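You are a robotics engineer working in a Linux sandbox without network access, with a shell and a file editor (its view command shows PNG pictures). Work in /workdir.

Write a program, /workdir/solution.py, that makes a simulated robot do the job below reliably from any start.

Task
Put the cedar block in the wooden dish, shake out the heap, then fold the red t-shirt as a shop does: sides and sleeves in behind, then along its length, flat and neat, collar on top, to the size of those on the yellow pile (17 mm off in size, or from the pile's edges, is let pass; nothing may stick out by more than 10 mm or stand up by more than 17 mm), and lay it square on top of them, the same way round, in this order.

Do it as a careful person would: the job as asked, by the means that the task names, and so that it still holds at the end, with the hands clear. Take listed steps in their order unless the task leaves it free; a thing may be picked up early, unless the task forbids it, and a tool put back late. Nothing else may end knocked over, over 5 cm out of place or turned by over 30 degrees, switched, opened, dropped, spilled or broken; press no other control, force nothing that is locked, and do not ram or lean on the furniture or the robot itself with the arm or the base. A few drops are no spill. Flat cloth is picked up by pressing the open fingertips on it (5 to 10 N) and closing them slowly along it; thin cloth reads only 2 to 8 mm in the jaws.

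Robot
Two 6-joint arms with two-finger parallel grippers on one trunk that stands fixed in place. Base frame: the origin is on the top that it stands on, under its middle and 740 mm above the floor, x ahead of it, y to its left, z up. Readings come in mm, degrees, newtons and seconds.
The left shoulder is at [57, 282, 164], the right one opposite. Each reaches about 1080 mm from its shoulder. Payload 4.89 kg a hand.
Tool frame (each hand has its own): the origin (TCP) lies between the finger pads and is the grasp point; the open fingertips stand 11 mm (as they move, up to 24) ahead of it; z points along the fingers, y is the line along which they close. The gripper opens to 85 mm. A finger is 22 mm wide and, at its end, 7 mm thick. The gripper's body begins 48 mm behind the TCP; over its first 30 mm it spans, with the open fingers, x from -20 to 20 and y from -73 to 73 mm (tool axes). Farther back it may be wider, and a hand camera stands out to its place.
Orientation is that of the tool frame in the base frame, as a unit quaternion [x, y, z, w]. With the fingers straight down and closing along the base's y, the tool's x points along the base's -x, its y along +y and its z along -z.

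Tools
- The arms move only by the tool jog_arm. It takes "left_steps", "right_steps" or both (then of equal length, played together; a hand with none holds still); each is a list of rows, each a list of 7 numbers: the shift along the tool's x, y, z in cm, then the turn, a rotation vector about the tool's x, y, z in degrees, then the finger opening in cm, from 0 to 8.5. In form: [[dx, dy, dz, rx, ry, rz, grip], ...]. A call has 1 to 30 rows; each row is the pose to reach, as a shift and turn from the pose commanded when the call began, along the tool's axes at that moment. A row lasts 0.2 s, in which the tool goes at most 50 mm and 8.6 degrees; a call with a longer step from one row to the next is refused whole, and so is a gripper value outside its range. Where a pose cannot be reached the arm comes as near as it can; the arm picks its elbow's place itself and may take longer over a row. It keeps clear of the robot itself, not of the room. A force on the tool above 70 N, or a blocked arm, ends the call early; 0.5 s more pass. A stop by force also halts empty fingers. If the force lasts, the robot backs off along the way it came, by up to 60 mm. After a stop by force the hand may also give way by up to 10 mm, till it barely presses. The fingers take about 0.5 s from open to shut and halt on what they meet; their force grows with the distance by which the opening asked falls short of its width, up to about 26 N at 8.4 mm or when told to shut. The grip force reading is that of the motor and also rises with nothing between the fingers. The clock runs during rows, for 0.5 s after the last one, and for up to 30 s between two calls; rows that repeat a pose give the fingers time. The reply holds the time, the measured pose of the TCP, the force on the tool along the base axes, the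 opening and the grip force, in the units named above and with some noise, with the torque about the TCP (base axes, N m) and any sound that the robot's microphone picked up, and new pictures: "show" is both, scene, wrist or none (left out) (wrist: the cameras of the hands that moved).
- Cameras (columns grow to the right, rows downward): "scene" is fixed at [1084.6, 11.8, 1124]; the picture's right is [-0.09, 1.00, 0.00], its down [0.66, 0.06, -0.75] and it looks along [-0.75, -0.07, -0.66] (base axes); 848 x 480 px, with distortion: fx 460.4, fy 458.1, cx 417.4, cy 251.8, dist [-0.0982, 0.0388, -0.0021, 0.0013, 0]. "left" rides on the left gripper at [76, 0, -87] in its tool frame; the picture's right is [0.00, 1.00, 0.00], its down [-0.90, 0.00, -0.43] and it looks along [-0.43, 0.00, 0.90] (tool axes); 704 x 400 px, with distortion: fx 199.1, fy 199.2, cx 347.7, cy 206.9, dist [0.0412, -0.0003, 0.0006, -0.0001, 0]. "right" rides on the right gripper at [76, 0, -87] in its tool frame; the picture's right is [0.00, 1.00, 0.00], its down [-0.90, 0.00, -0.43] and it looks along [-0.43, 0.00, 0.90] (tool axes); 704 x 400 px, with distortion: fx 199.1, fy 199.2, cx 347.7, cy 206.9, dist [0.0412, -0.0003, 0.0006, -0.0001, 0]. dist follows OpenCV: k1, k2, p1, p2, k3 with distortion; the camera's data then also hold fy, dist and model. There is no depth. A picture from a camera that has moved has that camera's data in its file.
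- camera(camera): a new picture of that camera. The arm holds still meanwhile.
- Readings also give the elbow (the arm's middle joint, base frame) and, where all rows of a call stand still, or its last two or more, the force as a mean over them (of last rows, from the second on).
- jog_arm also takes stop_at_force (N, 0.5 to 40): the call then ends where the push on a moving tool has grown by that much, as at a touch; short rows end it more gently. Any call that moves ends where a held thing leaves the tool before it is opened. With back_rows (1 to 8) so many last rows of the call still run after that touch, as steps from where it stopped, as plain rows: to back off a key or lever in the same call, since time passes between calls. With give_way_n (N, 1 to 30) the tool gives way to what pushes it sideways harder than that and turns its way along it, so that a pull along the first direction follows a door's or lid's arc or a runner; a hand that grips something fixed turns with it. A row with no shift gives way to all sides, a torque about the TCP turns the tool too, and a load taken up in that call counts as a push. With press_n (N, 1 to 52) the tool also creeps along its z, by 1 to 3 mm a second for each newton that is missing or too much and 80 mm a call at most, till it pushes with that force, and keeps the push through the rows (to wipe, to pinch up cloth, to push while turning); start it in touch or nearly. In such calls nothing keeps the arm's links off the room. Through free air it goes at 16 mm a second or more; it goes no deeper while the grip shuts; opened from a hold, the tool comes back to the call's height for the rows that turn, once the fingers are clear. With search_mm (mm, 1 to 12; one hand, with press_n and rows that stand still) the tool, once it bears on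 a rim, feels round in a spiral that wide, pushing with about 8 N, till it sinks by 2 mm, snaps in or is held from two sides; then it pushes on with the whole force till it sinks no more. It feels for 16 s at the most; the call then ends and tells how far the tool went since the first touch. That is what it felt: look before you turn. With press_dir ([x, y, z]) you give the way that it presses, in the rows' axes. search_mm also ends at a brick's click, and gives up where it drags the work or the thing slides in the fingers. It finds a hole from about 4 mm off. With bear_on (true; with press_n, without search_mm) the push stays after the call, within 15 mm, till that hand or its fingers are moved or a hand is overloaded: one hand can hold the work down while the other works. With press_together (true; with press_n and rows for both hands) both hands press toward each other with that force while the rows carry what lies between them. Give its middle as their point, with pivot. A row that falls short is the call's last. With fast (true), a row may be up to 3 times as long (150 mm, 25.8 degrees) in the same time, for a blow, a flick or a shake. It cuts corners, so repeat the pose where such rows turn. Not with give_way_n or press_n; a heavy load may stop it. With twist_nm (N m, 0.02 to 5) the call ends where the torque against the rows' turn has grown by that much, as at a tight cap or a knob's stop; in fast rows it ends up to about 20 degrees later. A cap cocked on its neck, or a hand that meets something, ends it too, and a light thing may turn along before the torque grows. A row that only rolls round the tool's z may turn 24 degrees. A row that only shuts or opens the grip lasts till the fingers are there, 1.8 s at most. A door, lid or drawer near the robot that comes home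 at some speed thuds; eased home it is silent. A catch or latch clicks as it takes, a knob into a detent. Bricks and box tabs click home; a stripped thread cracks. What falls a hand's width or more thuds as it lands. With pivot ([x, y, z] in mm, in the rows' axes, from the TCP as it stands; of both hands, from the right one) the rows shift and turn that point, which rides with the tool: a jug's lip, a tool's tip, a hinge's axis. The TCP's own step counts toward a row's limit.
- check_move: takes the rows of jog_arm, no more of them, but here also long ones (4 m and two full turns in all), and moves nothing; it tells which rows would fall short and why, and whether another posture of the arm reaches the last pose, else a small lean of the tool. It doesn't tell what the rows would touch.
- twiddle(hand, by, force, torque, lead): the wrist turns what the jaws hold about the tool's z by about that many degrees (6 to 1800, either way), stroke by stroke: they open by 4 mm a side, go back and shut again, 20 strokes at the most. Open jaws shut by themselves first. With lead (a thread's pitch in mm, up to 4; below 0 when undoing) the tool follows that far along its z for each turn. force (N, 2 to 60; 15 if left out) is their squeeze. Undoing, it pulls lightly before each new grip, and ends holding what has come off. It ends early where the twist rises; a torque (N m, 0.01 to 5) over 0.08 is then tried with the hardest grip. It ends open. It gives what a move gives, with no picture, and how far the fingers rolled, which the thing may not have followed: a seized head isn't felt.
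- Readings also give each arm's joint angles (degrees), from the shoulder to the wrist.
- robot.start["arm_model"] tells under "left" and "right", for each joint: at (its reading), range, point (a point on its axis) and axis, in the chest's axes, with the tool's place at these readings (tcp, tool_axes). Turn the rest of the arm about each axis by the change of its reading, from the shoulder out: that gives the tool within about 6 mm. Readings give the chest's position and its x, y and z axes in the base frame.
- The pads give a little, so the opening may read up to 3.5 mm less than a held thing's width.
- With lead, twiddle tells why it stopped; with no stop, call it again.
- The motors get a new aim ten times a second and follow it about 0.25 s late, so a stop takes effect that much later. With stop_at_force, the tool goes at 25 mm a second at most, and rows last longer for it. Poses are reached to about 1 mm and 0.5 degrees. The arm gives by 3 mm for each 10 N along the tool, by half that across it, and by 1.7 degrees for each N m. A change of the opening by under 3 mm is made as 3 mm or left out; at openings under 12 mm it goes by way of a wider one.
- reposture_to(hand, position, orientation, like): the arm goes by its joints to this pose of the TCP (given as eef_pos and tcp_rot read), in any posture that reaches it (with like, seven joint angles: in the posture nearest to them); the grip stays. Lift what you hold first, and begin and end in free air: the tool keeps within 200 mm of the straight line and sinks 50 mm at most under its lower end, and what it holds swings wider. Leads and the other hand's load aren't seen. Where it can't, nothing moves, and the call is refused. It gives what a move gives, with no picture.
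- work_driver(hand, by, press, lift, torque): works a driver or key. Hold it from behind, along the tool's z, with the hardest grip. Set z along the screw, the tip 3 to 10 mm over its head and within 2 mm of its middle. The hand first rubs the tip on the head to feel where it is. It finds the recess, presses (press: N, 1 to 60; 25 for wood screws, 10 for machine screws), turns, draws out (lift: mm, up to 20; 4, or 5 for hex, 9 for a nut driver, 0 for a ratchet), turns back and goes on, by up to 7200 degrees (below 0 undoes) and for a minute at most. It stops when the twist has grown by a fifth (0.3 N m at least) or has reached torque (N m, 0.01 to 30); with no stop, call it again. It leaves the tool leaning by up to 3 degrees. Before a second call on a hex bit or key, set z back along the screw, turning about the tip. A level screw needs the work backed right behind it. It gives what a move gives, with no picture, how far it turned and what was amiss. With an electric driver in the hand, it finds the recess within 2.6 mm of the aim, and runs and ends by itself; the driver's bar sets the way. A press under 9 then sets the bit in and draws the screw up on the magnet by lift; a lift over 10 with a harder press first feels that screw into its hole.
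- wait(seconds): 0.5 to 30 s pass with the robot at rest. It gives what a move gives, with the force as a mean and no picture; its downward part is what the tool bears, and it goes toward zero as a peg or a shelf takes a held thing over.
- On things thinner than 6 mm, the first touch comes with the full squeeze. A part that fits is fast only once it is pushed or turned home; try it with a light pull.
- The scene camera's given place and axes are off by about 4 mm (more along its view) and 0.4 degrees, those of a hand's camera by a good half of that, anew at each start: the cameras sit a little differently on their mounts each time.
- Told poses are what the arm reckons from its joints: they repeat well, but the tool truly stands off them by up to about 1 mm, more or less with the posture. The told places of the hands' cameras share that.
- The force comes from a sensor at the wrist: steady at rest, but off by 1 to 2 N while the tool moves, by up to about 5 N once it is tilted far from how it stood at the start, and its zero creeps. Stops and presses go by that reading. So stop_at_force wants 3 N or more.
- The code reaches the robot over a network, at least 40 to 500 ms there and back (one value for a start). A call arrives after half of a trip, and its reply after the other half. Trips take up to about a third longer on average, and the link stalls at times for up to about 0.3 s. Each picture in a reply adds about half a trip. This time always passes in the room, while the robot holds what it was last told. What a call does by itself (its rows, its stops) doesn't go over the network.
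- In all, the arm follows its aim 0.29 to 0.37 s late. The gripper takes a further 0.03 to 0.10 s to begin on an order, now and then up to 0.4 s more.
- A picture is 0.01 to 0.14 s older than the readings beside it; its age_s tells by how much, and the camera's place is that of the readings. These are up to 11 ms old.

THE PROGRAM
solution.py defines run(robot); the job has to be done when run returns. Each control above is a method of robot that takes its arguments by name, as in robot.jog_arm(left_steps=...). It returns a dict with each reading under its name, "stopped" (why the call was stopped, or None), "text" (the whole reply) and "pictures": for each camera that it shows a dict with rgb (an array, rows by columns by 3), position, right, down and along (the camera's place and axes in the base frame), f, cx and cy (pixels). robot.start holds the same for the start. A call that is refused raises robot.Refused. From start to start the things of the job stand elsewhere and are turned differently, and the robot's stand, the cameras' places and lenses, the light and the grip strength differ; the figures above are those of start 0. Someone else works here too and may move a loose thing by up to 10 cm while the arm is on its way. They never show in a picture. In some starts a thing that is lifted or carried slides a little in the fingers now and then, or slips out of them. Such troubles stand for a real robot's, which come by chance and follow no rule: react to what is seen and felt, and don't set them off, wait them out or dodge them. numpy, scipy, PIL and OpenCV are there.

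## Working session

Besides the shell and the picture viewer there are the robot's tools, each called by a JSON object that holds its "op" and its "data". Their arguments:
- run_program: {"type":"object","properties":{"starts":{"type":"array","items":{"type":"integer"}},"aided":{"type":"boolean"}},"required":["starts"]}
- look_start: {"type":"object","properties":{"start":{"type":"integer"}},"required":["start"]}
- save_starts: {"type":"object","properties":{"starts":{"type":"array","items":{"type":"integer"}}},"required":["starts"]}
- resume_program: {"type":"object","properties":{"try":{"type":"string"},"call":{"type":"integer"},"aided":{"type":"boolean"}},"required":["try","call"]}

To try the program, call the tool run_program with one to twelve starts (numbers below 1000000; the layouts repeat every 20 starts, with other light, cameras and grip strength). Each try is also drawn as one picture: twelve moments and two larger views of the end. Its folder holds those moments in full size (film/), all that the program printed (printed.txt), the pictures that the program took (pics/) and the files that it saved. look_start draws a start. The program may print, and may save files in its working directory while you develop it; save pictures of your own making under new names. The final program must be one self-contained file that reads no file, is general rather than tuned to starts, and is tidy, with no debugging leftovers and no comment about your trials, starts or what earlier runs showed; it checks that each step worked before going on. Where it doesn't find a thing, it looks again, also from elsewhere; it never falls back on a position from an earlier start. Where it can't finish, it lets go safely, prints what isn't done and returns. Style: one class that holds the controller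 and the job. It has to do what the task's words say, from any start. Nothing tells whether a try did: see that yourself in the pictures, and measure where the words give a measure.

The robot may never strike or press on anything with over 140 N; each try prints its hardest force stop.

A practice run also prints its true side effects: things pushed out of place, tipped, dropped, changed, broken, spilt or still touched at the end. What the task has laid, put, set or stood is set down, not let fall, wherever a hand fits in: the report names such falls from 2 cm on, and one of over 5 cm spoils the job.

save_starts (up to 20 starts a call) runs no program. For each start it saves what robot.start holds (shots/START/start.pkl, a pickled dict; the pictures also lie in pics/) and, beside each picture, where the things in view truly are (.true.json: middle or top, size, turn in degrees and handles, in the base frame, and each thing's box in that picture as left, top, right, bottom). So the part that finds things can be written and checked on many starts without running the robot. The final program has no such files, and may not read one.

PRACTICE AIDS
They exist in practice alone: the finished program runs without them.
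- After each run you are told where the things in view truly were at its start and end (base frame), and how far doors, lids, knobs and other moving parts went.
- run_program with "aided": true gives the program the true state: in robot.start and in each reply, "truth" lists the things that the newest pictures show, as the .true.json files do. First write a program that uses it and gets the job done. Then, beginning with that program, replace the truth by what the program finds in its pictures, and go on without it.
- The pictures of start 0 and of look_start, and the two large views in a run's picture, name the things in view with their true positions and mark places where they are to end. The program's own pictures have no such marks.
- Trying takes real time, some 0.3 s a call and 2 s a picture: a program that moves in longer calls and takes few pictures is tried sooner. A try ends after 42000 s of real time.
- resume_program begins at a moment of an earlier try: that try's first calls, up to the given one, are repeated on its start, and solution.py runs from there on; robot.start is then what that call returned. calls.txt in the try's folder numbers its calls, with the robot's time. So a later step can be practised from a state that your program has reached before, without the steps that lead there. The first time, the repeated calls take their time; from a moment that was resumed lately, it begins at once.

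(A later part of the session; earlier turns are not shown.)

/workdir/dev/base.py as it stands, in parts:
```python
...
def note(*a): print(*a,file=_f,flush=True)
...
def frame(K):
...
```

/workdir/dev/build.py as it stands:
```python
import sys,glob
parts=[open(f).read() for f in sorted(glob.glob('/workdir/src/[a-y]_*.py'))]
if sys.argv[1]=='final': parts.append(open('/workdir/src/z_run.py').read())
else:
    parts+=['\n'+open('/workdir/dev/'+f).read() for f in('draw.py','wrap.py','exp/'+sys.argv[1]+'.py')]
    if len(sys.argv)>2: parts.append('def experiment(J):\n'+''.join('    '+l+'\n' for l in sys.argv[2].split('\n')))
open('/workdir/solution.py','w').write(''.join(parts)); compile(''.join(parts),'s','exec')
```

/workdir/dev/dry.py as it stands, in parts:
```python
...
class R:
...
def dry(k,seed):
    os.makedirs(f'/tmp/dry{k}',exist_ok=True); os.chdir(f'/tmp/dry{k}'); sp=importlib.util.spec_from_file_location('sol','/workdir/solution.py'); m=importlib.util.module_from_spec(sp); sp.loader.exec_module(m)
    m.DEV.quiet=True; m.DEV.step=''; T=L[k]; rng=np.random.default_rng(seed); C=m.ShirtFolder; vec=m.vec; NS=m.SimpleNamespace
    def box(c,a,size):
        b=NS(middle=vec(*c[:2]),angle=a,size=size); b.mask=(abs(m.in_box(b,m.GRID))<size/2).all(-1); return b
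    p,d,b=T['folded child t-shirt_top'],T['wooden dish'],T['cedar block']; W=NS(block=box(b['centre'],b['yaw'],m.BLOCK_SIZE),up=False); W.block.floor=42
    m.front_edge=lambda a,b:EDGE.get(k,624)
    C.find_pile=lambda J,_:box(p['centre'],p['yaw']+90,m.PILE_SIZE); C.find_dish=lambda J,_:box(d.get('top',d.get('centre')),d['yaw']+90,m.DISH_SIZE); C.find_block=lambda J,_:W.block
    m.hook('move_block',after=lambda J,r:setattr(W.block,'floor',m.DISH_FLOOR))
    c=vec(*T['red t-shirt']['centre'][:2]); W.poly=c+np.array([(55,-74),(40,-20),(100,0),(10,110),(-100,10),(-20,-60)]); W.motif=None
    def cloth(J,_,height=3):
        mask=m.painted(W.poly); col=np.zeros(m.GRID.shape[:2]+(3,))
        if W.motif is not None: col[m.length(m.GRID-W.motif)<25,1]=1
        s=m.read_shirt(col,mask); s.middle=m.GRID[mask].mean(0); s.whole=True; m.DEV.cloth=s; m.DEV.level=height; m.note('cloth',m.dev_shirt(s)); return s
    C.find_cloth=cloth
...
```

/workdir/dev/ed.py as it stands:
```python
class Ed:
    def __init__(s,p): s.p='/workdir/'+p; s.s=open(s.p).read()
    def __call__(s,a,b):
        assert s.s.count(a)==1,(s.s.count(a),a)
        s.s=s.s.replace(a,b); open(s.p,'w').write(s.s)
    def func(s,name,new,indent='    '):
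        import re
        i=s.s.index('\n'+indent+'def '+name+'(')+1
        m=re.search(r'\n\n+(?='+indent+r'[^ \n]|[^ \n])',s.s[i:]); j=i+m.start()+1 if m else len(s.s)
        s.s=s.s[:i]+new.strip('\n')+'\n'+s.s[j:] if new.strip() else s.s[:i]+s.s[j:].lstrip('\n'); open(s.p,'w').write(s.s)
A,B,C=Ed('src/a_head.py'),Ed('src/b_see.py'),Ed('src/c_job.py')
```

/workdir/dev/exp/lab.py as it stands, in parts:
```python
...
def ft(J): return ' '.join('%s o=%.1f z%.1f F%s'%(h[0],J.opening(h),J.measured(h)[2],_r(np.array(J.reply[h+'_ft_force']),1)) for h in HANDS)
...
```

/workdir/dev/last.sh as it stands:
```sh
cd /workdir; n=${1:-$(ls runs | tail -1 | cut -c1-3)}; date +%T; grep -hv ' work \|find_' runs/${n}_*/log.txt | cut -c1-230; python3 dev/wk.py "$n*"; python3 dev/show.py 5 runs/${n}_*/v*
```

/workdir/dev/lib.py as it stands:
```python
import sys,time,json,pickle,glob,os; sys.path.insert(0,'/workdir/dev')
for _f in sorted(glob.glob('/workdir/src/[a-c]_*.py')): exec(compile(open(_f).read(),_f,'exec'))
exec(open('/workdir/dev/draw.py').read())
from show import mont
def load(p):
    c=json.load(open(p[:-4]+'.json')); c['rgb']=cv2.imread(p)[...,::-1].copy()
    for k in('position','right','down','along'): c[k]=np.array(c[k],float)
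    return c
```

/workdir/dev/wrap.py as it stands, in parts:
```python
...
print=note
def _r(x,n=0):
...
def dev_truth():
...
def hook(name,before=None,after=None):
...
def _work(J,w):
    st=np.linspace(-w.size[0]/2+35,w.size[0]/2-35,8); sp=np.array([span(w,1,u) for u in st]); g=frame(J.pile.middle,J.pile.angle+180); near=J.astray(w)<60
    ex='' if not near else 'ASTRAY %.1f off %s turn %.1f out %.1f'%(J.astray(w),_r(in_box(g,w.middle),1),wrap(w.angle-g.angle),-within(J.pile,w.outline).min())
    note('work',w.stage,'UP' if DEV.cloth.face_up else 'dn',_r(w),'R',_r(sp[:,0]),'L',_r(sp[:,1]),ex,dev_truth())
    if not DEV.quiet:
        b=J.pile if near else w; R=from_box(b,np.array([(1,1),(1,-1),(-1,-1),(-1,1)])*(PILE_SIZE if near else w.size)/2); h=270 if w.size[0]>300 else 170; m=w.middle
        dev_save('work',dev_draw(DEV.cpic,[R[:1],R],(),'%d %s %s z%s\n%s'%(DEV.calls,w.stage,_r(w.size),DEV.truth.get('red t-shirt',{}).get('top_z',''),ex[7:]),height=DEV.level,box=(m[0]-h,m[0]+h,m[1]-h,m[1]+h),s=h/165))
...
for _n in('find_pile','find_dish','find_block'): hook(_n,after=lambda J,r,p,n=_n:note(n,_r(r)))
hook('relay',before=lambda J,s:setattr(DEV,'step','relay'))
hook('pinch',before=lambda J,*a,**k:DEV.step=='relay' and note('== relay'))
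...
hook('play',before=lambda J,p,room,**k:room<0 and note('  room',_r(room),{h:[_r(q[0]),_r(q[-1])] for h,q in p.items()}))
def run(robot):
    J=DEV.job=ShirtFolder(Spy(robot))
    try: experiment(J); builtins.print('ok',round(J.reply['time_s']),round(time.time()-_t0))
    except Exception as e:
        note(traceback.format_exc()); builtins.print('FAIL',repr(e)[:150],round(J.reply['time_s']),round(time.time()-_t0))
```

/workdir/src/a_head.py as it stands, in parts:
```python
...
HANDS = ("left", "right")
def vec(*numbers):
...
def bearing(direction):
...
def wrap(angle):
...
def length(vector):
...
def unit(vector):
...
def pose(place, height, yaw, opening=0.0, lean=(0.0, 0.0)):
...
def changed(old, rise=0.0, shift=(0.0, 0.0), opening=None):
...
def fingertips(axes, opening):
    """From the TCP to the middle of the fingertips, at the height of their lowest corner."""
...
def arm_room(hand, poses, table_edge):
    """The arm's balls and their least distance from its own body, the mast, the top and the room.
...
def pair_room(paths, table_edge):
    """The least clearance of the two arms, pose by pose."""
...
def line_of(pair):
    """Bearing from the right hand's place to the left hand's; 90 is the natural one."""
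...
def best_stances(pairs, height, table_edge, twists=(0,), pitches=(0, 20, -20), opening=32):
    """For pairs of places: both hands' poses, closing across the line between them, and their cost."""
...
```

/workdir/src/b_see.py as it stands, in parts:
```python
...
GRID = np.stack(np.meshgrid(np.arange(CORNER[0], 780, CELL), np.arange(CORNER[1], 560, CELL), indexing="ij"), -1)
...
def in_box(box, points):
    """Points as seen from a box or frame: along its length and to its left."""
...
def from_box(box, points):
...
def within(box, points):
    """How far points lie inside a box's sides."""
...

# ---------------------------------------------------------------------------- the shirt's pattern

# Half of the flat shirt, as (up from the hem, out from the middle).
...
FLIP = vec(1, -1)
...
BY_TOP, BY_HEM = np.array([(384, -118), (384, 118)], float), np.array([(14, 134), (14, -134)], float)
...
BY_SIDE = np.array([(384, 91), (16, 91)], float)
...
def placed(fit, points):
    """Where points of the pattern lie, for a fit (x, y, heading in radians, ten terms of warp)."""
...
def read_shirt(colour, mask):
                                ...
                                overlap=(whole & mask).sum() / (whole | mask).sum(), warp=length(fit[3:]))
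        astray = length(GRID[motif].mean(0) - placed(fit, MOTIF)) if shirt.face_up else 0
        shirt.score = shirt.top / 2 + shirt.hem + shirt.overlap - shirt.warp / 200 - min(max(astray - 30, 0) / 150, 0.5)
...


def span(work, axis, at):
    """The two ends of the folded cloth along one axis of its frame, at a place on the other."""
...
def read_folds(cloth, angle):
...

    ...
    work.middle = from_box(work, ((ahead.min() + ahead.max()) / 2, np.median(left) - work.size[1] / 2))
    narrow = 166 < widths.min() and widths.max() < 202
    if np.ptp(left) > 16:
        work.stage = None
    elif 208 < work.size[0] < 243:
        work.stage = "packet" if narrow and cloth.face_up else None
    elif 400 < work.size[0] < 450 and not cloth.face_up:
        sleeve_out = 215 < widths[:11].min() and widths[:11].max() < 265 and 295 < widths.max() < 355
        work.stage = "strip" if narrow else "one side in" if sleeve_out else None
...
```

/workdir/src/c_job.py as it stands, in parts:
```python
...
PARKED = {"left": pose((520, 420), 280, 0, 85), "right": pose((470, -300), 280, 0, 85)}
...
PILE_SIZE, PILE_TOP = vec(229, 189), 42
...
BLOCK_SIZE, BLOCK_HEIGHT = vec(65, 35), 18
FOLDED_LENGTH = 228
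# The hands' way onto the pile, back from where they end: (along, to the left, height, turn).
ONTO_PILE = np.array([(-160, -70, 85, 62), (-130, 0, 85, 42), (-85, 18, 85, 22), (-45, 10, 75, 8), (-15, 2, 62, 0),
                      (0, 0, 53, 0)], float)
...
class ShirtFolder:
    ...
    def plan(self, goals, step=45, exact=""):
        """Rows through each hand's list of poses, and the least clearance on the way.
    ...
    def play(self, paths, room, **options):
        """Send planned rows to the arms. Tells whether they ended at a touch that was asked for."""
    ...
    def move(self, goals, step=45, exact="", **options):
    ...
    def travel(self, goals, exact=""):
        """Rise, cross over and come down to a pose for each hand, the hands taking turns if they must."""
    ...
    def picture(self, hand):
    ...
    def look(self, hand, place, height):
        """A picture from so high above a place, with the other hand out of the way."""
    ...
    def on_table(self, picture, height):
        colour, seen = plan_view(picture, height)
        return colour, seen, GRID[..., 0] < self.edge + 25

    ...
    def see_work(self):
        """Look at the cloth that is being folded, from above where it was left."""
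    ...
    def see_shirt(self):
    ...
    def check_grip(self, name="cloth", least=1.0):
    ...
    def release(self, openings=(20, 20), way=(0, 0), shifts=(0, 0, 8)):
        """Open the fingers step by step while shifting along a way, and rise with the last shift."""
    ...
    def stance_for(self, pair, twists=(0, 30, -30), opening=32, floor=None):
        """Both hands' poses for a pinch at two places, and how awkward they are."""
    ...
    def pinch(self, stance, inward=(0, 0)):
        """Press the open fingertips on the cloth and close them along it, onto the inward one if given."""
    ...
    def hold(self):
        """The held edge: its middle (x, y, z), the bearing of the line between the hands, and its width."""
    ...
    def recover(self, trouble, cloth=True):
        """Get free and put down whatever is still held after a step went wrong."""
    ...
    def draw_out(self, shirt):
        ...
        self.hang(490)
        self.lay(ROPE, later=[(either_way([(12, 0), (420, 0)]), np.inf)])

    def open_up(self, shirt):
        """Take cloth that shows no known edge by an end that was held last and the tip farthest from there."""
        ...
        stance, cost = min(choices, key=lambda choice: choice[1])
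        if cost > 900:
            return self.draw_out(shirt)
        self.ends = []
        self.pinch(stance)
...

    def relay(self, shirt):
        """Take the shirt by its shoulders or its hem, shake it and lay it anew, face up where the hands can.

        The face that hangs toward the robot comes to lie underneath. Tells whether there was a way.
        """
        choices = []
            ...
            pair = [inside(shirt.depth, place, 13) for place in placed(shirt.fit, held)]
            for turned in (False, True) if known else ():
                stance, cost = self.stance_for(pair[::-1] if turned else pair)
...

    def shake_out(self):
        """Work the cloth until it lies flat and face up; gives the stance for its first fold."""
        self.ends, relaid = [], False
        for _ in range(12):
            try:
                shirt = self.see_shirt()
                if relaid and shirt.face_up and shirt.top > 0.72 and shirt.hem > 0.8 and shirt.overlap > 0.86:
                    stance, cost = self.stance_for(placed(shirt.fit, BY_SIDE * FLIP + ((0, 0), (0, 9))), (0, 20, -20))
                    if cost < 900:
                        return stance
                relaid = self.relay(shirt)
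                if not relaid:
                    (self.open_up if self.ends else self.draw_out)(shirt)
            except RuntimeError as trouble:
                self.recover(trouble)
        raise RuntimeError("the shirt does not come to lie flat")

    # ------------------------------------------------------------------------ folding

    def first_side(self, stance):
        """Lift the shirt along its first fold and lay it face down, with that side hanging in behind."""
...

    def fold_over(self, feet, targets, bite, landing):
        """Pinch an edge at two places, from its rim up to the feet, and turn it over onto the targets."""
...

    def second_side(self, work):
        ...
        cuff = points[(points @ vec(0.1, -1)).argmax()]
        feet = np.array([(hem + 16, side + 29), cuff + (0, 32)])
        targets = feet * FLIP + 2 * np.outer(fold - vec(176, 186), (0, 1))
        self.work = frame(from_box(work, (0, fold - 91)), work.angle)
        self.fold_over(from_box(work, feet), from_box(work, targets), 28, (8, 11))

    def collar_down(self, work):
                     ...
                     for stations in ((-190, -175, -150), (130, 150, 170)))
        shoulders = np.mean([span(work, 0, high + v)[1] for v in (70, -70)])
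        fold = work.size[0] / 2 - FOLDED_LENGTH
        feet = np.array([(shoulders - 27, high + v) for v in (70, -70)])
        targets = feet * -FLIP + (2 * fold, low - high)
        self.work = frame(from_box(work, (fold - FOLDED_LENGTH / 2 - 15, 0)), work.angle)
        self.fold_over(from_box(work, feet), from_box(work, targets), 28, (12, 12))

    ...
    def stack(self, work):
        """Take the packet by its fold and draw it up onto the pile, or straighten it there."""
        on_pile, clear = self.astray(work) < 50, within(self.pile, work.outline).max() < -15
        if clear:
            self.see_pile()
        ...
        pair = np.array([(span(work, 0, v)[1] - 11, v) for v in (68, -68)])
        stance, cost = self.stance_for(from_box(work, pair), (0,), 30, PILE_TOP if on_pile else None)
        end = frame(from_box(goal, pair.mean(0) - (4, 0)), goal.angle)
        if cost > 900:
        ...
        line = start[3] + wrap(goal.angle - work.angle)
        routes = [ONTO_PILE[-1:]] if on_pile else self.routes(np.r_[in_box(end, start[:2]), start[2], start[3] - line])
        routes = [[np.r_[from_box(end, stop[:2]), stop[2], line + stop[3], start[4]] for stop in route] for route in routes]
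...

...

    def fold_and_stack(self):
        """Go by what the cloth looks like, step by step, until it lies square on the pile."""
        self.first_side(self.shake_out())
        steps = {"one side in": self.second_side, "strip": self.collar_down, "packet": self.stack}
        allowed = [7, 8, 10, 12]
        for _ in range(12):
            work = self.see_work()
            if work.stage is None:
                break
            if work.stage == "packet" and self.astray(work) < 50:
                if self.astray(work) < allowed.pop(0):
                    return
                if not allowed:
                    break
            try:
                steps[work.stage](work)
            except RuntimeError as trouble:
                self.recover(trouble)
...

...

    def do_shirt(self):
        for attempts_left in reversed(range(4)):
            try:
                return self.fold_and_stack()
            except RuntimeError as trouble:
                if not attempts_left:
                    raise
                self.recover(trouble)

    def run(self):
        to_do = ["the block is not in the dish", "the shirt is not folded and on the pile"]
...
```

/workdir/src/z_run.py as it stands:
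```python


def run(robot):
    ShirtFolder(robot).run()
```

```bash
cd /workdir && sh dev/last.sh
```

```text
22:45:51
  2   189     3 side feet [[-198, -79], [100, -183]] [[-198, -23], [112, 44]] (170, 188) 22 {'land': (9, 12), 'p': 2, 'step': 140, 'n': 7}
  4   196    56 pinched l[541, 36, 0, -81, 0, 0] o=2.2 F[2, 0, 4] r[498, -277, 0, 99, 0, 0] o=4.4 F[2, 1, 5]
  4   196    56 arc leans {}
  5   198   107 release l o=2.2 z11.4 F[1.5, 0.7, 0.7] r o=2.2 z9.7 F[0.0, -0.2, 0.7] [[315, 2, 12, -81, 0, 0], [443, -288, 9, 99, 0, 0]]
  8   204   155 collar feet [[177, 78], [180, -74]] [[-209, 82], [-212, -70]] {'land': (16, 16), 'tilt': 5, 'step': 140, 'n': 7, 'p': 2, 'arc': 0.37}
 11   215   225 pinched l[397, 85, -1, -171, -1, 5] o=3.7 F[0, 3, 13] r[247, 58, -1, 9, -13, 3] o=5.5 F[0, 2, 9]
 11   215   225 arc leans {'left': [[0, 6], [0, 4], [0, 0], [0, 0], [0, 0]], 'right': [[-10, -2], [-4, -12], [6, -20], [8, -10], [8, -8]]}
 11   215   225   room -2.0 {'left': [[398, 72, 21, -171, 0, 6, 0], [455, -302, 16, -171, 0, 0, 0]], 'right': [[249, 45, 21, 9, -10, -2, 0], [304, -323, 16, 9, 8, -8, 0]]}
 12   218   300 release l o=3.3 z16.3 F[-0.1, 0.8, 1.0] r o=5.2 z15.6 F[0.8, 0.0, 0.6] [[455, -302, 16, -171, 0, 0], [304, -323, 16, 9, 8, -8]]
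 16   226   354 == stack
 21   238   442 pinched l[297, -159, 0, 3, -12, -1] o=8.1 F[1, 4, 14] r[433, -151, 0, 183, 12, 1] o=6.7 F[-2, 5, 19]
 23   248   659 release l[569, 230, 53, -121, 0, 0] o=6.3 F[0, 1, 1] r[499, 113, 53, 59, 0, 0] o=4.4 F[-1, 1, 2]
== 034_start8
2 one si dn [441, 237] W 221 225 229 235 286 324 304 221 Lp 4  z21 neck [207,22] [[-218,-97],[-202,38],[141,-23],[112,-216]]
8 None dn [432, 179] W 164 168 172 176 181 183 187 191 Lp 12  z24 neck [204,-2] [[-209,-32],[-202,1],[140,-44],[122,38]]
16 packet UP [220, 180] W 183 181 178 180 181 182 186 184 Lp 5  z43 neck [-97,-11] [[-74,-39],[-76,-6],[-36,-42],[-17,-32]]
26 packet UP [218, 188] W 195 191 188 189 188 188 188 183 Lp 4 7.5 off [4.4, -3.9] turn 1.8 out 13.1 z78 neck [-107,-5] [[-94,-53],[-92,-5],[-49,-42],[-34,-43]]
```

View /workdir/pics/o.png

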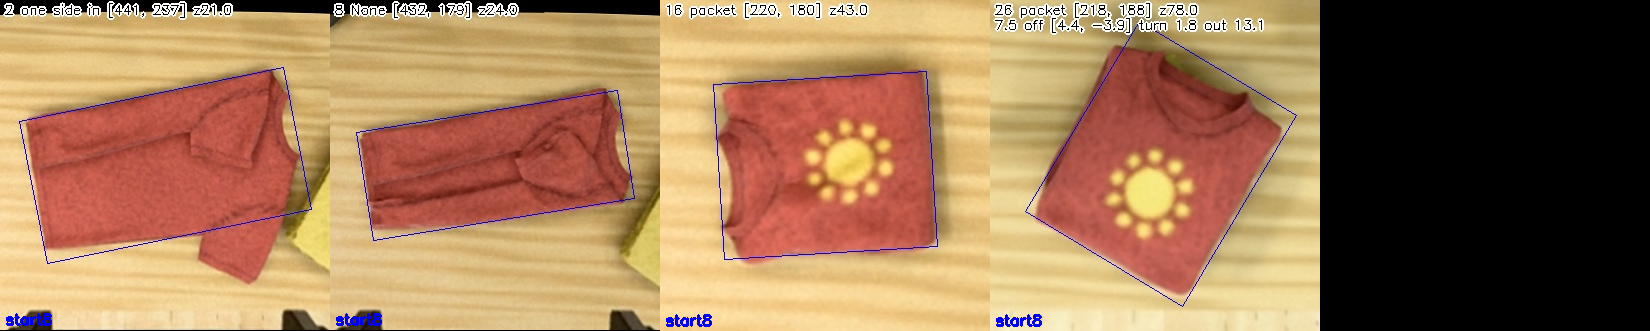

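```bash
cd /workdir && cat >> dev/exp/lab.py <<'E'
def stereo(J):
    for d in((-75,-50),(-75,50),(-10,50),(-10,-50)): J.look('left',J.pile.middle+d,175)
def pat(J,pts,z=54,op=24):
    g=frame(J.pile.middle,J.pile.angle+180); S=[pose(from_box(g,p),z,wrap(g.angle),op) for p in pts]
    J.travel({'left':changed(S[0],32)}); J.move({'left':[changed(s,r) for s in S for r in(32,8,0,0,32)]},40); note('pat',ft(J))
E
python3 dev/build.py lab "setup(J,'8:70',(455,215,-28.))
stereo(J)
pat(J,[(u,v) for u in (-45,-15,15) for v in(-45,0,45)]); J.see_work(); stereo(J)"
```

```text
(no output)
```

{"op": "resume_program", "data": {"try": "034_start8", "call": 96, "aided": true}}

```text
start 8: the program ran to its end; ended at 283 s after 21 calls; force stops 0; side effects: none; picture: runs/035_start8/film.png
truly, at the start (base frame, mm): cedar block middle [466.0, 214.0, 51.0], turned 74.0 degrees; wooden dish top [479.0, -528.0, 5.0], turned 89.0 degrees; red t-shirt middle [102.0, 175.0, 31.0], its own corners (two of the hem, then the upper outer ends) [[168.0, 162.0, 2.0], [110.0, 171.0, 2.0], [90.0, 277.0, 1.0], [139.0, 90.0, 1.0]], the middle of its top edge [5.0, 205.0, 2.0], 21% lying open; folded child t-shirt middle [450.0, 224.0, 31.0], turned 60.0 degrees; folded child t-shirt middle [454.0, 225.0, 10.0], turned 58.0 degrees
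truly, at the end (base frame, mm): cedar block middle [478.0, -527.0, 14.0], turned 0.0 degrees; wooden dish top [479.0, -528.0, 5.0], turned 89.0 degrees; red t-shirt middle [452.0, 209.0, 52.0], its own corners (two of the hem, then the upper outer ends) [[349.0, 212.0, 51.0], [374.0, 253.0, 50.0], [391.0, 199.0, 59.0], [407.0, 192.0, 47.0]], the middle of its top edge [361.0, 263.0, 48.0], 28% lying open; folded child t-shirt middle [449.0, 223.0, 31.0], turned 59.0 degrees; folded child t-shirt middle [453.0, 224.0, 10.0], turned 57.0 degrees; wooden dish middle [479.0, -528.0, 12.0], turned 89.0 degrees
ok 283 602
```

```bash
cd /workdir && sh dev/last.sh; F=$(ls runs/035*/pics/*left.png | tail -9); python3 dev/hmap.py 450 224 $(echo "$F" | head -4); cp pics/o.png pics/a.png; python3 dev/hmap.py 450 224 $(echo "$F" | tail -4); cp pics/o.png pics/b.png; python3 dev/show.py 1 pics/a.png pics/b.png
```

```text
22:57:29
 11   275   593 pat l o=24.1 z86.5 F[0.7, 0.2, -1.1] r o=85.1 z279.8 F[-0.1, -0.4, 0.3]
== 035_start8
13 packet UP [217, 189] W 196 192 191 189 188 190 187 185 Lp 4 12.2 off [10.9, -5.8] turn 0.8 out 11.5 z74 neck [-108,-3] [[-94,-54],[-92,-6],[-51,-44],[-33,-43]]
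[51.  54.  58.5 63.  70.5 72. ]
[49.5   54.    58.5   61.5   67.5   75.225]
```

View /workdir/pics/o.png

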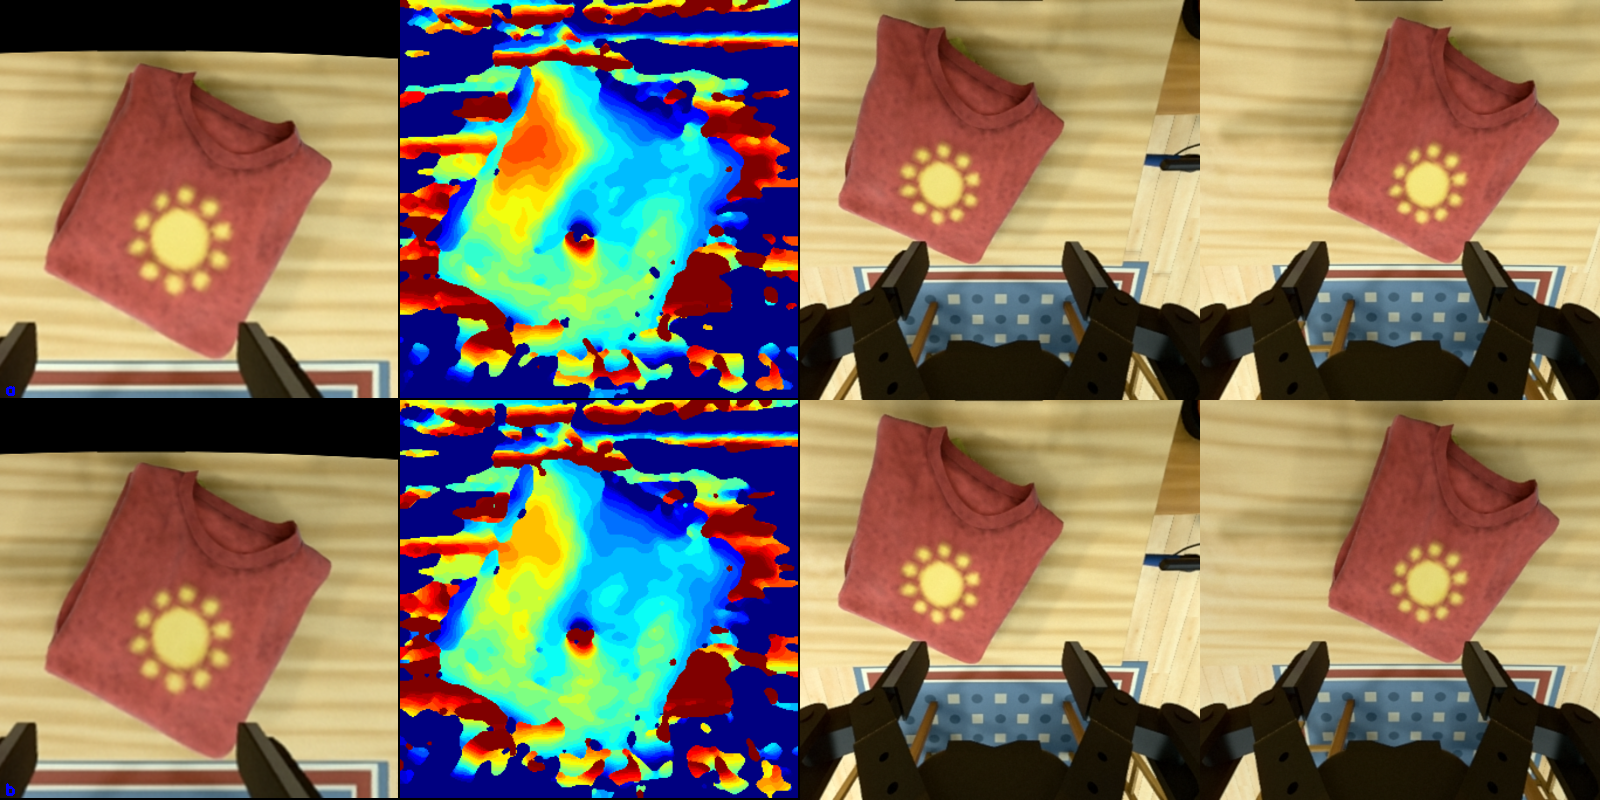

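```bash
cd /workdir && python3 - <<'E'
exec(open('/workdir/dev/ed.py').read())
B.func('plan_view','''
def project(picture, places, height):
    """A picture's log colours at a grid of places on a level plane, and how far down in it they lie."""
    rays = np.dstack([places, np.full(places.shape[:2], float(height))]) - picture["position"]
    depth = np.maximum(rays @ picture["along"], 1e-3)
    x, y = rays @ picture["right"] / depth, rays @ picture["down"] / depth
    k1, k2, p1, p2, k3 = picture["dist"]
    r2 = np.minimum(x * x + y * y, 6)
    gain = 1 + k1 * r2 + k2 * r2 ** 2 + k3 * r2 ** 3
    column = picture["cx"] + picture["f"] * (x * gain + 2 * p1 * x * y + p2 * (r2 + 2 * x * x))
    row = picture["cy"] + picture["fy"] * (y * gain + p1 * (r2 + 2 * y * y) + 2 * p2 * x * y)
    rgb = np.asarray(picture["rgb"])
    seen = (r2 < 6) & (column > 2) & (column < rgb.shape[1] - 3) & (row > 3) & (row < 0.75 * rgb.shape[0])
    column, row = (np.where(seen, a, -9).astype(np.float32) for a in (column, row))
    return np.log(cv2.remap(rgb, column, row, cv2.INTER_LINEAR).astype(np.float32) + 6), row / rgb.shape[0]


def plan_view(picture, height):
    """A picture as seen from straight above on a level plane.

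    Gives redness, yellowness and brightness, each relative to the bare top, and where it saw.
    """
    logs, row = project(picture, GRID, height)
    colour = np.dstack([logs[..., 0] - logs[..., 1], logs[..., 1] - logs[..., 2], logs.mean(-1)])
    wood = colour[(row > 0) & (GRID[..., 0] < 650) & (abs(GRID[..., 1] + 100) < 550)]
    wood = wood[wood[:, 2] > np.percentile(wood[:, 2], 90) - 0.45]
    colour -= np.median(wood, 0)
    fingers = (row > 0.54) & (colour[..., 2] < -1.0) & (colour[..., 0] < 0.1)
    return colour, (row > 0) & ~fingers
''','')
B('''# ---------------------------------------------------------------------------- the shirt's pattern
''','''def relief(pictures, box, floor):
    """Heights over the inner part of a box: those at which the cloth's grain agrees in all pictures."""
    places = from_box(box, np.stack(np.meshgrid(*(np.arange(-half, half, 1.5) for half in box.size / 2)), -1))
    heights, agreement = floor + np.arange(0, 70, 2), []
    for height in heights:
        images = np.array([project(picture, places, height)[0].mean(-1) for picture in pictures])
        grains = ndimage.gaussian_filter(images, (0, 0.7, 0.7)) - ndimage.gaussian_filter(images, (0, 3, 3))
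        grains /= np.sqrt(ndimage.gaussian_filter(grains ** 2, (0, 3, 3))) + 1e-3
        agreement.append(ndimage.gaussian_filter(grains.mean(0) ** 2, 6))
    return ndimage.median_filter(heights[np.argmax(agreement, 0)], 7)[within(box, places) > 22]


# ---------------------------------------------------------------------------- the shirt's pattern
''')
B('''    narrow = 166 < widths.min() and widths.max() < 202
    if np.ptp(left) > 16:
        work.stage = None
    elif 208 < work.size[0] < 243:
        work.stage = "packet" if narrow and cloth.face_up else None
    elif 400 < work.size[0] < 450 and not cloth.face_up:
        sleeve_out = 215 <''','''    narrow = 150 < widths.min() and 167 < widths[10:].min() and widths.max() < 203
    if np.ptp(left) > 20:
        work.stage = None
    elif 206 < work.size[0] < 246:
        work.stage = "packet" if narrow and cloth.face_up else None
    elif 410 < work.size[0] < 458 and not cloth.face_up:
        sleeve_out = 212 <''')
C.func('fold_over','''
    def fold_over(self, feet, targets, landing, flick=False):
        """Pinch an edge at two places, from its rim up to the feet, and turn it over onto the targets.

        With flick the outer fingers dip to scoop up several layers, and the turn is too quick for
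        loose parts to fall out. The fingers then stroke the pinched rim flat as they leave.
        """
        way = unit((targets - feet).sum(0))
        places, choices = feet - way * 14, []
        for order in ([0, 1], [1, 0]):
            twist = wrap(2 * (bearing(way) + 90 - line_of(places[order]))) / 2
            stance, cost = self.stance_for(places[order], (twist,), floor=-1.5 * flick)
            cost += best_stances(targets[order][None], 8, self.edge, (twist,), (0, 22, -22, 44, -44))[1][0]
            choices.append((cost, stance, order))
        _, stance, order = min(choices, key=lambda choice: choice[0])
        self.pinch({hand: goal - pose((0, 0), 0, 0, 0, 5 * flick * way) for hand, goal in stance.items()}, way)
        arcs = {}
        for hand, index in zip(HANDS, order):
            start = self.at[hand]
            chord = targets[index] - start[:2]
            top = max(0.37 * length(chord), 28)
            arcs[hand] = [pose(start[:2] + chord * (1 - np.cos(np.pi * share)) / 2,
                               top * np.sin(np.pi * share) ** (1 + flick) + landing[index] * share ** 0.5,
                               start[3], 0, start[4:6] * (1 - share))
                          for share in [*np.linspace(0, 1, 7 if flick else 15)[1:], 1]]
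        self.move(arcs, 140 if flick else 30, fast=flick)
        self.check_grip()
        self.release([20] * 5, way, (4, 8, 17, 25, 34, 44))
''')
C('''        feet = np.array([(hem + 16, side + 29), cuff + (0, 32)])
        targets = feet * FLIP + 2 * np.outer(fold - vec(176, 186), (0, 1))''','''        feet = np.array([(hem + 16, side + 22), cuff + (0, 32)])
        targets = feet * FLIP + 2 * np.outer((max(fold - 178, side + 52), fold - 189), (0, 1))''')
C("from_box(work, targets), 28, (8, 11))","from_box(work, targets), (9, 11))")
C('''        shoulders = np.mean([span(work, 0, high + v)[1] for v in (70, -70)])
''','')
C("feet = np.array([(shoulders - 27, high + v) for v in (70, -70)])","feet = np.array([(span(work, 0, high + v)[1] - 27, high + v) for v in (76, -76)])")
C("from_box(work, targets), 28, (12, 12))","from_box(work, targets), (16, 16), flick=True)")
C("FOLDED_LENGTH = 228","FOLDED_LENGTH = 233")
C('''        """Take the packet by its fold and draw it up onto the pile, or straighten it there."""
        on_pile, clear = self.astray(work) < 50, within(self.pile, work.outline).max() < -15
''','''        """Take the packet by its fold and draw it up onto the pile."""
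        clear = within(self.pile, work.outline).max() < -15
''')
C("(0,), 30, PILE_TOP if on_pile else None)","(0,), 30)")
C("pair.mean(0) - (4, 0))","pair.mean(0) - (9, 0))")
C("routes = [ONTO_PILE[-1:]] if on_pile else self.routes","routes = self.routes")
C.func('astray','''
    def pat(self, work):
        """Pat the packet flat with the fingertips."""
        rows = [(u, v * (-1) ** k) for k, u in enumerate((-55, -15, 25, 70)) for v in (40, -40)]
        spots = [pose(place, PILE_TOP + 12, wrap(work.angle), 33) for place in from_box(work, rows)]
        self.travel({"left": changed(spots[0], 38)})
        self.move({"left": [changed(spot, rise) for spot in spots for rise in (38, 8, 0, 0, 38)]})

    def check_packet(self, leeway):
        """The packet has to lie square on the pile, its fold at the right end, and flat."""
        work = self.see_work()
        points = in_box(self.pile, work.outline)
        beyond = np.array([points.max(0), -points.min(0)]) - PILE_SIZE / 2
        if work.stage != "packet" or work.size[0] < 213:
            raise RuntimeError("the shirt has lost its shape")
        if beyond.max() > leeway or beyond.min() < -15 or abs(wrap(work.angle - self.pile.angle - 180)) > 6:
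            raise RuntimeError("the shirt does not lie square on the pile")
        pictures = [self.look("left", work.middle + shift, 190) for shift in ((-70, -55), (-70, 55), (-10, 0))]
        heights = relief(pictures, work, PILE_TOP)
        if np.percentile(heights, 98) > np.median(heights) + leeway + 3:
            raise RuntimeError("the shirt does not lie flat")
''')
C.func('fold_and_stack','''
    def fold_and_stack(self):
        """Go by what the cloth looks like, step by step, until it lies on the pile."""
        self.first_side(self.shake_out())
        steps = {"one side in": self.second_side, "strip": self.collar_down, "packet": self.stack}
        for _ in range(10):
            work = self.see_work()
            if work.stage is None:
                break
            if work.stage == "packet" and length(work.middle - self.pile.middle) < 40:
                return self.pat(work)
            try:
                steps[work.stage](work)
            except RuntimeError as trouble:
                self.recover(trouble)
        raise RuntimeError("a fold did not come out neatly")
''')
C.func('do_shirt','''
    def do_shirt(self):
        for leeway in (12, 13, 14, 15, 16):
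            try:
                self.fold_and_stack()
                return self.check_packet(leeway)
            except RuntimeError as trouble:
                self.recover(trouble)
        raise RuntimeError("the shirt does not come to lie neatly")
''')
C('''        The face that hangs toward the robot comes to lie underneath. Tells whether there was a way.
''','''        The face that hangs toward the robot comes to lie underneath. The edge that was held last
        is not taken again. Gives the edge that it took, if there was a way.
''')
C("def relay(self, shirt):","def relay(self, shirt, last):")
C("for turned in (False, True) if known else ():","for turned in (False, True) if known and held is not last else ():")
C('''        if cost > 900:
            return False
        next_pair = BY_SIDE * FLIP if face_up else (BY_HEM if held is BY_TOP else BY_TOP)[::-1]''','''        if cost > 900:
            return None
        next_pair = BY_SIDE * FLIP if face_up else (BY_HEM if held is BY_TOP else BY_TOP)[::-1]''')
C('''np.inf)])
        return True
''','''np.inf)])
        return held
''')
C.func('shake_out','''
    def shake_out(self):
        """Work the cloth until it lies flat and face up; gives the stance for its first fold."""
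        self.ends, held, relays = [], None, 0
        for _ in range(14):
            try:
                shirt = self.see_shirt()
                if relays and shirt.face_up and shirt.flat:
                    stance, cost = self.stance_for(placed(shirt.fit, BY_SIDE * FLIP + ((0, 0), (0, 7))), (0, 20, -20))
                    if cost < 900:
                        return stance
                held = self.relay(shirt, None if shirt.flat else held) if relays < 5 else None
                relays = 0 if held is None else relays + 1
                if held is None:
                    (self.open_up if self.ends else self.draw_out)(shirt)
            except RuntimeError as trouble:
                self.recover(trouble)
        raise RuntimeError("the shirt does not come to lie flat")
''')
B('''        astray = length(GRID[motif]''','''        shirt.flat = shirt.top > 0.72 and shirt.hem > 0.88 and shirt.overlap > 0.88 and shirt.warp < 26
        astray = length(GRID[motif]''')
W=Ed('dev/wrap.py')
W("near=J.astray(w)<60","near=length(w.middle-J.pile.middle)<60; q=in_box(g,w.outline)")
W("'ASTRAY %.1f off %s turn %.1f out %.1f'%(J.astray(w),_r(in_box(g,w.middle),1),wrap(w.angle-g.angle),-within(J.pile,w.outline).min())","'ONPILE %s off %s turn %.1f'%(_r((np.array([q.max(0),-q.min(0)])-PILE_SIZE/2).T.ravel()),_r(in_box(g,w.middle)),wrap(w.angle-g.angle))")
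W("lambda J,s:setattr","lambda J,*s:setattr")
W("def run(robot):","""_relief=relief
def relief(*a):
    h=_relief(*a); note('relief',_r(np.percentile(h,[5,50,90,98,100])),dev_truth()); return h
hook('carry',before=lambda J,st,*a,**k:DEV.step=='stack' and note('route',_r(J.hold()),_r(np.array(st)[:,:4])))
def run(robot):""")
open('/workdir/dev/exp/all.py','w').write('''class Stop(Exception): pass
DEV.rounds=0; LIMIT=SimpleNamespace(rounds=1,sim=520)
def _round(J):
    DEV.rounds+=1
    if DEV.rounds>LIMIT.rounds: raise Stop('restart')
def _time(J):
    if J.reply['time_s']>LIMIT.sim: raise Stop('time')
hook('fold_and_stack',before=_round); hook('see_shirt',before=_time)
def experiment(J): J.run()
''')
D=Ed('dev/dry.py')
D("    m.front_edge=","    m.relief=lambda *a:np.zeros(5)\n    m.front_edge=")
E
python3 dev/build.py all; python3 - <<'E'
exec(open('/workdir/dev/lib.py').read())
F=sorted(glob.glob('runs/035*/pics/*left.png'))[-9:]; G=sorted(glob.glob('runs/033*/pics/15[1357]_left.png'))
for fs in (F[:3],F[1:4],F[5:8],F[6:9],G[:3]):
    t=time.time(); h=relief([load(f) for f in fs],SimpleNamespace(middle=vec(455,213),angle=-29.,size=vec(218,188)),42); print(np.percentile(h,[5,50,90,98,100]),time.time()-t)
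E
(timeout 560 python3 dev/dry.py "range(0,20,2)" 0 > /tmp/d0.txt 2>&1 &  timeout 560 python3 dev/dry.py "range(1,20,2)" 0 > /tmp/d1.txt 2>&1; wait); cut -c1-250 /tmp/d0.txt /tmp/d1.txt
```

```text
[ 52.  58.  68.  74. 110.] 0.2532360553741455
[ 52.  58.  68.  70. 104.] 0.2453444004058838
[ 50.  56.  64.  66. 110.] 0.2524690628051758
[ 50.  56.  64.  66. 100.] 0.249436616897583
[52. 58. 64. 66. 72.] 0.23164963722229004
0 ok 219 5
    ['move', 'draw', 'open', 'rela', 'firs', 'seco', 'coll', 'stac'] ['[177, -248, 126]', '[270, -108, 102]'] [] [' done']
2 ok 222 5
    ['move', 'draw', 'open', 'rela', 'firs', 'seco', 'coll', 'stac'] ['[189, -260, 120]', '[282, -143, 102]'] ['-5.4'] [' done']
4 ok 217 4
    ['move', 'draw', 'open', 'rela', 'firs', 'seco', 'coll', 'stac'] ['[188, -260, 120]', '[282, -155, 96]'] [] [' done']
6 FAIL Stop('restart') 320 7
    ['move', 'draw', 'open', 'rela', 'firs', 'seco', 'coll', 'coll', 'coll', 'coll', 'coll', 'coll', 'coll', 'coll', 'coll'] ['[72, -39, 78]', '[177, -237, 114]'] ['-17.8', '-17.8', '-17.8', '-17.8', '-17.8', '-17.8', '-17.8', '-17.8', '-17.8'] [' se
8 FAIL Stop('restart') 321 7
    ['move', 'draw', 'open', 'rela', 'firs', 'seco', 'coll', 'coll', 'coll', 'coll', 'coll', 'coll', 'coll', 'coll', 'coll'] ['[189, -260, 120]', '[258, -143, 102]'] ['-13.0', '-13.0', '-13.0', '-13.0', '-13.0', '-13.0', '-13.0', '-13.0', '-13.0'] ['
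10 ok 230 5
    ['move', 'draw', 'open', 'rela', 'firs', 'seco', 'coll', 'stac'] ['[60, -26, 84]', '[165, -85, 108]'] [] [' done']
12 ok 243 5
    ['move', 'draw', 'open', 'rela', 'rela', 'firs', 'seco', 'coll', 'stac'] ['[153, -62, 90]', '[282, -143, 102]'] ['-5.4'] [' done']
14 ok 285 7
    ['move', 'draw', 'open', 'open', 'open', 'rela', 'firs', 'seco', 'coll', 'stac'] ['[95, -27, 78]', '[223, -108, 108]'] ['-4.0', '-4.5'] [' done']
16 ok 244 5
    ['move', 'draw', 'open', 'rela', 'rela', 'firs', 'seco', 'coll', 'stac'] ['[153, -62, 90]', '[270, -108, 102]'] [] [' done']
18 ok 225 5
    ['move', 'draw', 'open', 'rela', 'firs', 'seco', 'coll', 'stac'] ['[165, -50, 90]', '[270, -108, 102]'] [] [' done']
1 FAIL Stop('restart') 327 7
    ['move', 'draw', 'open', 'rela', 'firs', 'seco', 'coll', 'coll', 'coll', 'coll', 'coll', 'coll', 'coll', 'coll', 'coll'] ['[211, -342, 120]', '[246, -272, 120]'] ['-24.9', '-24.9', '-24.9', '-24.9', '-24.9', '-24.9', '-24.9', '-24.9', '-24.9'] ['
3 ok 222 5
    ['move', 'draw', 'open', 'rela', 'firs', 'seco', 'coll', 'stac'] ['[177, -248, 126]', '[282, -120, 102]'] ['-0.8'] [' done']
5 ok 220 5
    ['move', 'draw', 'open', 'rela', 'firs', 'seco', 'coll', 'stac'] ['[189, -260, 120]', '[282, -143, 102]'] ['-5.4'] [' done']
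7 ok 221 5
    ['move', 'draw', 'open', 'rela', 'firs', 'seco', 'coll', 'stac'] ['[177, -272, 120]', '[293, -178, 96]'] [] [' done']
9 ok 225 5
    ['move', 'draw', 'open', 'rela', 'firs', 'seco', 'coll', 'stac'] ['[153, -38, 84]', '[282, -120, 102]'] ['-0.8'] [' done']
11 ok 276 6
    ['move', 'draw', 'open', 'open', 'draw', 'open', 'rela', 'firs', 'seco', 'coll', 'stac'] ['[189, -260, 120]', '[282, -120, 102]'] ['-0.8'] [' done']
13 FAIL Stop('restart') 499 13
    ['move', 'draw', 'open', 'open', 'open', 'open', 'open', 'open', 'open', 'rela', 'firs', 'seco', 'coll', 'coll', 'coll', 'coll', 'coll', 'coll', 'coll', 'coll', 'coll'] ['[212, -284, 114]', '[247, -272, 120]'] ['-29.3', '-29.3', '-29.3', '-29.3',
15 FAIL Stop('restart') 142 4
    ['move', 'draw', 'open', 'open', 'rela', 'firs'] ['[200, -260, 132]', '[106, -38, 72]'] ['-10.8'] [' setback: the arms have no room for a move']
17 ok 220 5
    ['move', 'draw', 'open', 'rela', 'firs', 'seco', 'coll', 'stac'] ['[177, -248, 126]', '[270, -108, 102]'] [] [' done']
19 FAIL Stop('restart') 338 8
    ['move', 'draw', 'open', 'rela', 'rela', 'firs', 'seco', 'coll', 'coll', 'coll', 'coll', 'coll', 'coll', 'coll', 'coll', 'coll'] ['[95, -62, 72]', '[189, -272, 120]'] ['-41.4', '-41.4', '-41.4', '-41.4', '-41.4', '-41.4', '-41.4', '-41.4', '-41.4
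```

```bash
cd /workdir && python3 - <<'E'
exec(open('/workdir/dev/ed.py').read())
C('''                               start[3], 0, start[4:6] * (1 - share))
                          for share in [*np.linspace(0, 1, 7 if flick else 15)[1:], 1]]
        self.move(arcs, 140 if flick else 30, fast=flick)
''','''                               start[3], 0, start[4:6] * (1 - share)) for share in np.linspace(0, 1, 19)[1:]]
        paths, room = self.plan(arcs)
        paths = {hand: np.vstack([path[::-3 if flick else -1][::-1], path[-1]]) for hand, path in paths.items()}
        self.play(paths, room, fast=flick)
''')
C('''            if any(length(step[0, :3]) > 4.9 or length(step[0, 3:6]) > 8.4 for step in steps.values()):''','''            pace = 3 if options.get("fast") else 1
            if any(length(step[0, :3]) > 4.9 * pace or length(step[0, 3:6]) > 8.4 * pace for step in steps.values()):''')
open('/workdir/dev/alldry.sh','w').write('''cd /workdir; python3 dev/build.py all; (timeout 560 python3 dev/dry.py "range(0,20,2)" ${1:-0} > /tmp/d0.txt 2>&1 &  timeout 560 python3 dev/dry.py "range(1,20,2)" ${1:-0} > /tmp/d1.txt 2>&1; wait); cat /tmp/d0.txt /tmp/d1.txt | tr -d "'," | paste - - | sed 's/move.*firs//' | cut -c1-200
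''')
E
sh dev/alldry.sh; tail -12 /tmp/dry15/log.txt | head -3 | cut -c1-300; grep -B6 -m1 ' room ' /tmp/dry15/log.txt | cut -c1-300
```

```text
0 ok 219 4	    [ seco coll stac] [[177 -248 126] [270 -108 102]] [] [ done]
2 ok 223 5	    [ seco coll stac] [[189 -260 120] [282 -143 102]] [] [ done]
4 ok 218 5	    [ seco coll stac] [[188 -260 120] [282 -155 96]] [] [ done]
6 ok 244 5	    [ seco coll stac tow stac] [[72 -39 78] [177 -237 114]] [] [ done]
8 ok 221 5	    [ seco coll stac] [[189 -260 120] [258 -143 102]] [] [ done]
10 ok 231 5	    [ seco coll stac] [[60 -26 84] [165 -85 108]] [] [ done]
12 ok 244 5	    [ seco coll stac] [[153 -62 90] [282 -143 102]] [] [ done]
14 ok 283 7	    [ seco coll stac] [[95 -27 78] [223 -108 108]] [-4.0] [ done]
16 ok 245 5	    [ seco coll stac] [[153 -62 90] [270 -108 102]] [] [ done]
18 ok 225 4	    [ seco coll stac] [[165 -50 90] [270 -108 102]] [] [ done]
1 ok 235 5	    [ seco coll stac tow stac] [[211 -342 120] [246 -272 120]] [] [ done]
3 ok 223 5	    [ seco coll stac] [[177 -248 126] [282 -120 102]] [] [ done]
5 ok 221 4	    [ seco coll stac] [[189 -260 120] [282 -143 102]] [] [ done]
7 ok 222 5	    [ seco coll stac] [[177 -272 120] [293 -178 96]] [] [ done]
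9 ok 226 5	    [ seco coll stac] [[153 -38 84] [282 -120 102]] [] [ done]
11 ok 276 6	    [ seco coll stac] [[189 -260 120] [282 -120 102]] [] [ done]
13 ok 412 9	    [ seco coll stac tow stac] [[212 -284 114] [247 -272 120]] [] [ done]
15 FAIL Stop(restart) 142 4	    [] [[200 -260 132] [106 -38 72]] [-10.8] [ setback: the arms have no room for a move]
17 ok 220 5	    [ seco coll stac] [[177 -248 126] [270 -108 102]] [] [ done]
19 ok 256 5	    [ seco coll stac tow stac] [[95 -62 72] [189 -272 120]] [] [ done]
    ~~~~~~~~~~~~~^^
  File "/workdir/solution.py", line 1238, in do_shirt
    self.fold_and_stack()
 58   122     2 pinched l[548, -254, 0, -152, 0, 0] o=3.0 F[0, 0, 0] r[310, -380, 0, 28, 11, 6] o=3.0 F[0, 0, 0]
 60   128     2 hung [390, -100, 440, 90, 275] l[390, 38, 440, -90, 0, 0] o=3.0 F[0, 0, 0] r[390, -238, 440, 90, 0, 0] o=3.0 F[0, 0, 0]
 60   128     3 lay at [106, -38, 72]
 62   136     3 release l[149, 93, 7, -108, 0, 0] o=3.0 F[0, 0, 0] r[63, -169, 7, 72, 8, 18] o=3.0 F[0, 0, 0]
 65   142     3 cloth top1.00 hem1.00 ov0.99 w2 UP
 65   142     3 == first_side
 65   142     4   room -10.8 {'left': [[517, 396, 274, -7, 0, 0, 32], [430, -239, 22, -199, 0, 0, 32]], 'right': [[302, -120, 457, -1, 16, 8, 32], [82, -118, 22, -19, -11, 4, 32]]}
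```

```bash
cd /workdir && grep -B4 -m1 ' room ' /tmp/dry14/log.txt | cut -c1-300; python3 - <<'E'
exec(open('/workdir/dev/lib.py').read())
J=ShirtFolder.__new__(ShirtFolder); J.edge=520.; J.holding=(); J.at={'left':PARKED['left'],'right':pose((310,-120),470,0,85,(16,8))}
def play(p,room,**k):
    r=pair_room(p,J.edge); a=[arm_room(h,p[h],J.edge)[1] for h in HANDS]
    for i in range(0,len(r),2): print(np.round(p['left'][i,:6]).astype(int),np.round(p['right'][i,:6]).astype(int),round(r[i]),round(a[0][i]),round(a[1][i]))
J.play=play
J.travel({'left':vec(430,-239,22,-199,0,0,32),'right':vec(82,-118,22,-19,-11,4,32)},'end')
E
```

```text
 69   154     4 lay at [95, -27, 78]
 71   162     4 release l[123, 106, 7, -102, 0, 0] o=3.0 F[0, 0, 0] r[67, -160, 7, 78, 8, 18] o=3.0 F[0, 0, 0]
 74   167     4 cloth top0.99 hem1.00 ov0.98 w2 UP
 74   167     4 == first_side
 74   167     5   room -4.0 {'left': [[517, 396, 274, -7, 0, -8, 32], [439, -194, 22, -193, 0, 0, 32]], 'right': [[305, -120, 457, -1, 16, 8, 32], [78, -110, 22, -13, -12, 3, 32]]}
[517 396 274  -7   0   0] [ 302 -120  457   -1   16    8] 64 123 64
[510 347 263 -22   0   0] [ 285 -120  432   -2   16    8] 44 120 44
[503 298 251 -37   0   0] [ 268 -120  406   -4   16    8] 27 123 27
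[497 249 240 -52   0   0] [ 251 -119  381   -5   16   14] 32 134 32
[490 200 228 -66   0   0] [ 234 -119  355   -6   16   16] 25 151 25
[483 152 217 -81   0   0] [ 217 -119  329   -8   10   22] 22 160 22
[477 103 205 -96   0   0] [ 200 -119  304   -9   10   24] 21 160 21
[ 470   54  194 -111    0    0] [ 183 -119  278  -11   16   24] 28 159 28
[ 463    5  182 -125    0    0] [ 166 -119  253  -12   16   24] 23 158 23
[ 457  -44  171 -140    0    0] [ 150 -119  227  -13   16   24] 20 156 20
[ 450  -93  159 -155    0    0] [ 133 -118  202  -15   16   24] 19 148 19
[ 443 -141  148 -170    0    0] [ 116 -118  176  -16   14   24] 19 135 19
[ 437 -190  136 -184    0    0] [  99 -118  151  -18    8   24] 17 120 17
[ 430 -239  125 -199    0    0] [  82 -118  125  -19    8   24] 16 105 20
[ 430 -239   74 -199    0    0] [  82 -118   74  -19    3   19] 14 103 14
[ 430 -239   45 -199    0    0] [  82 -118   45  -19   -4   12] 8 103 8
[ 430 -239   22 -199    0    0] [  82 -118   22  -19  -11    4] 2 102 2
```

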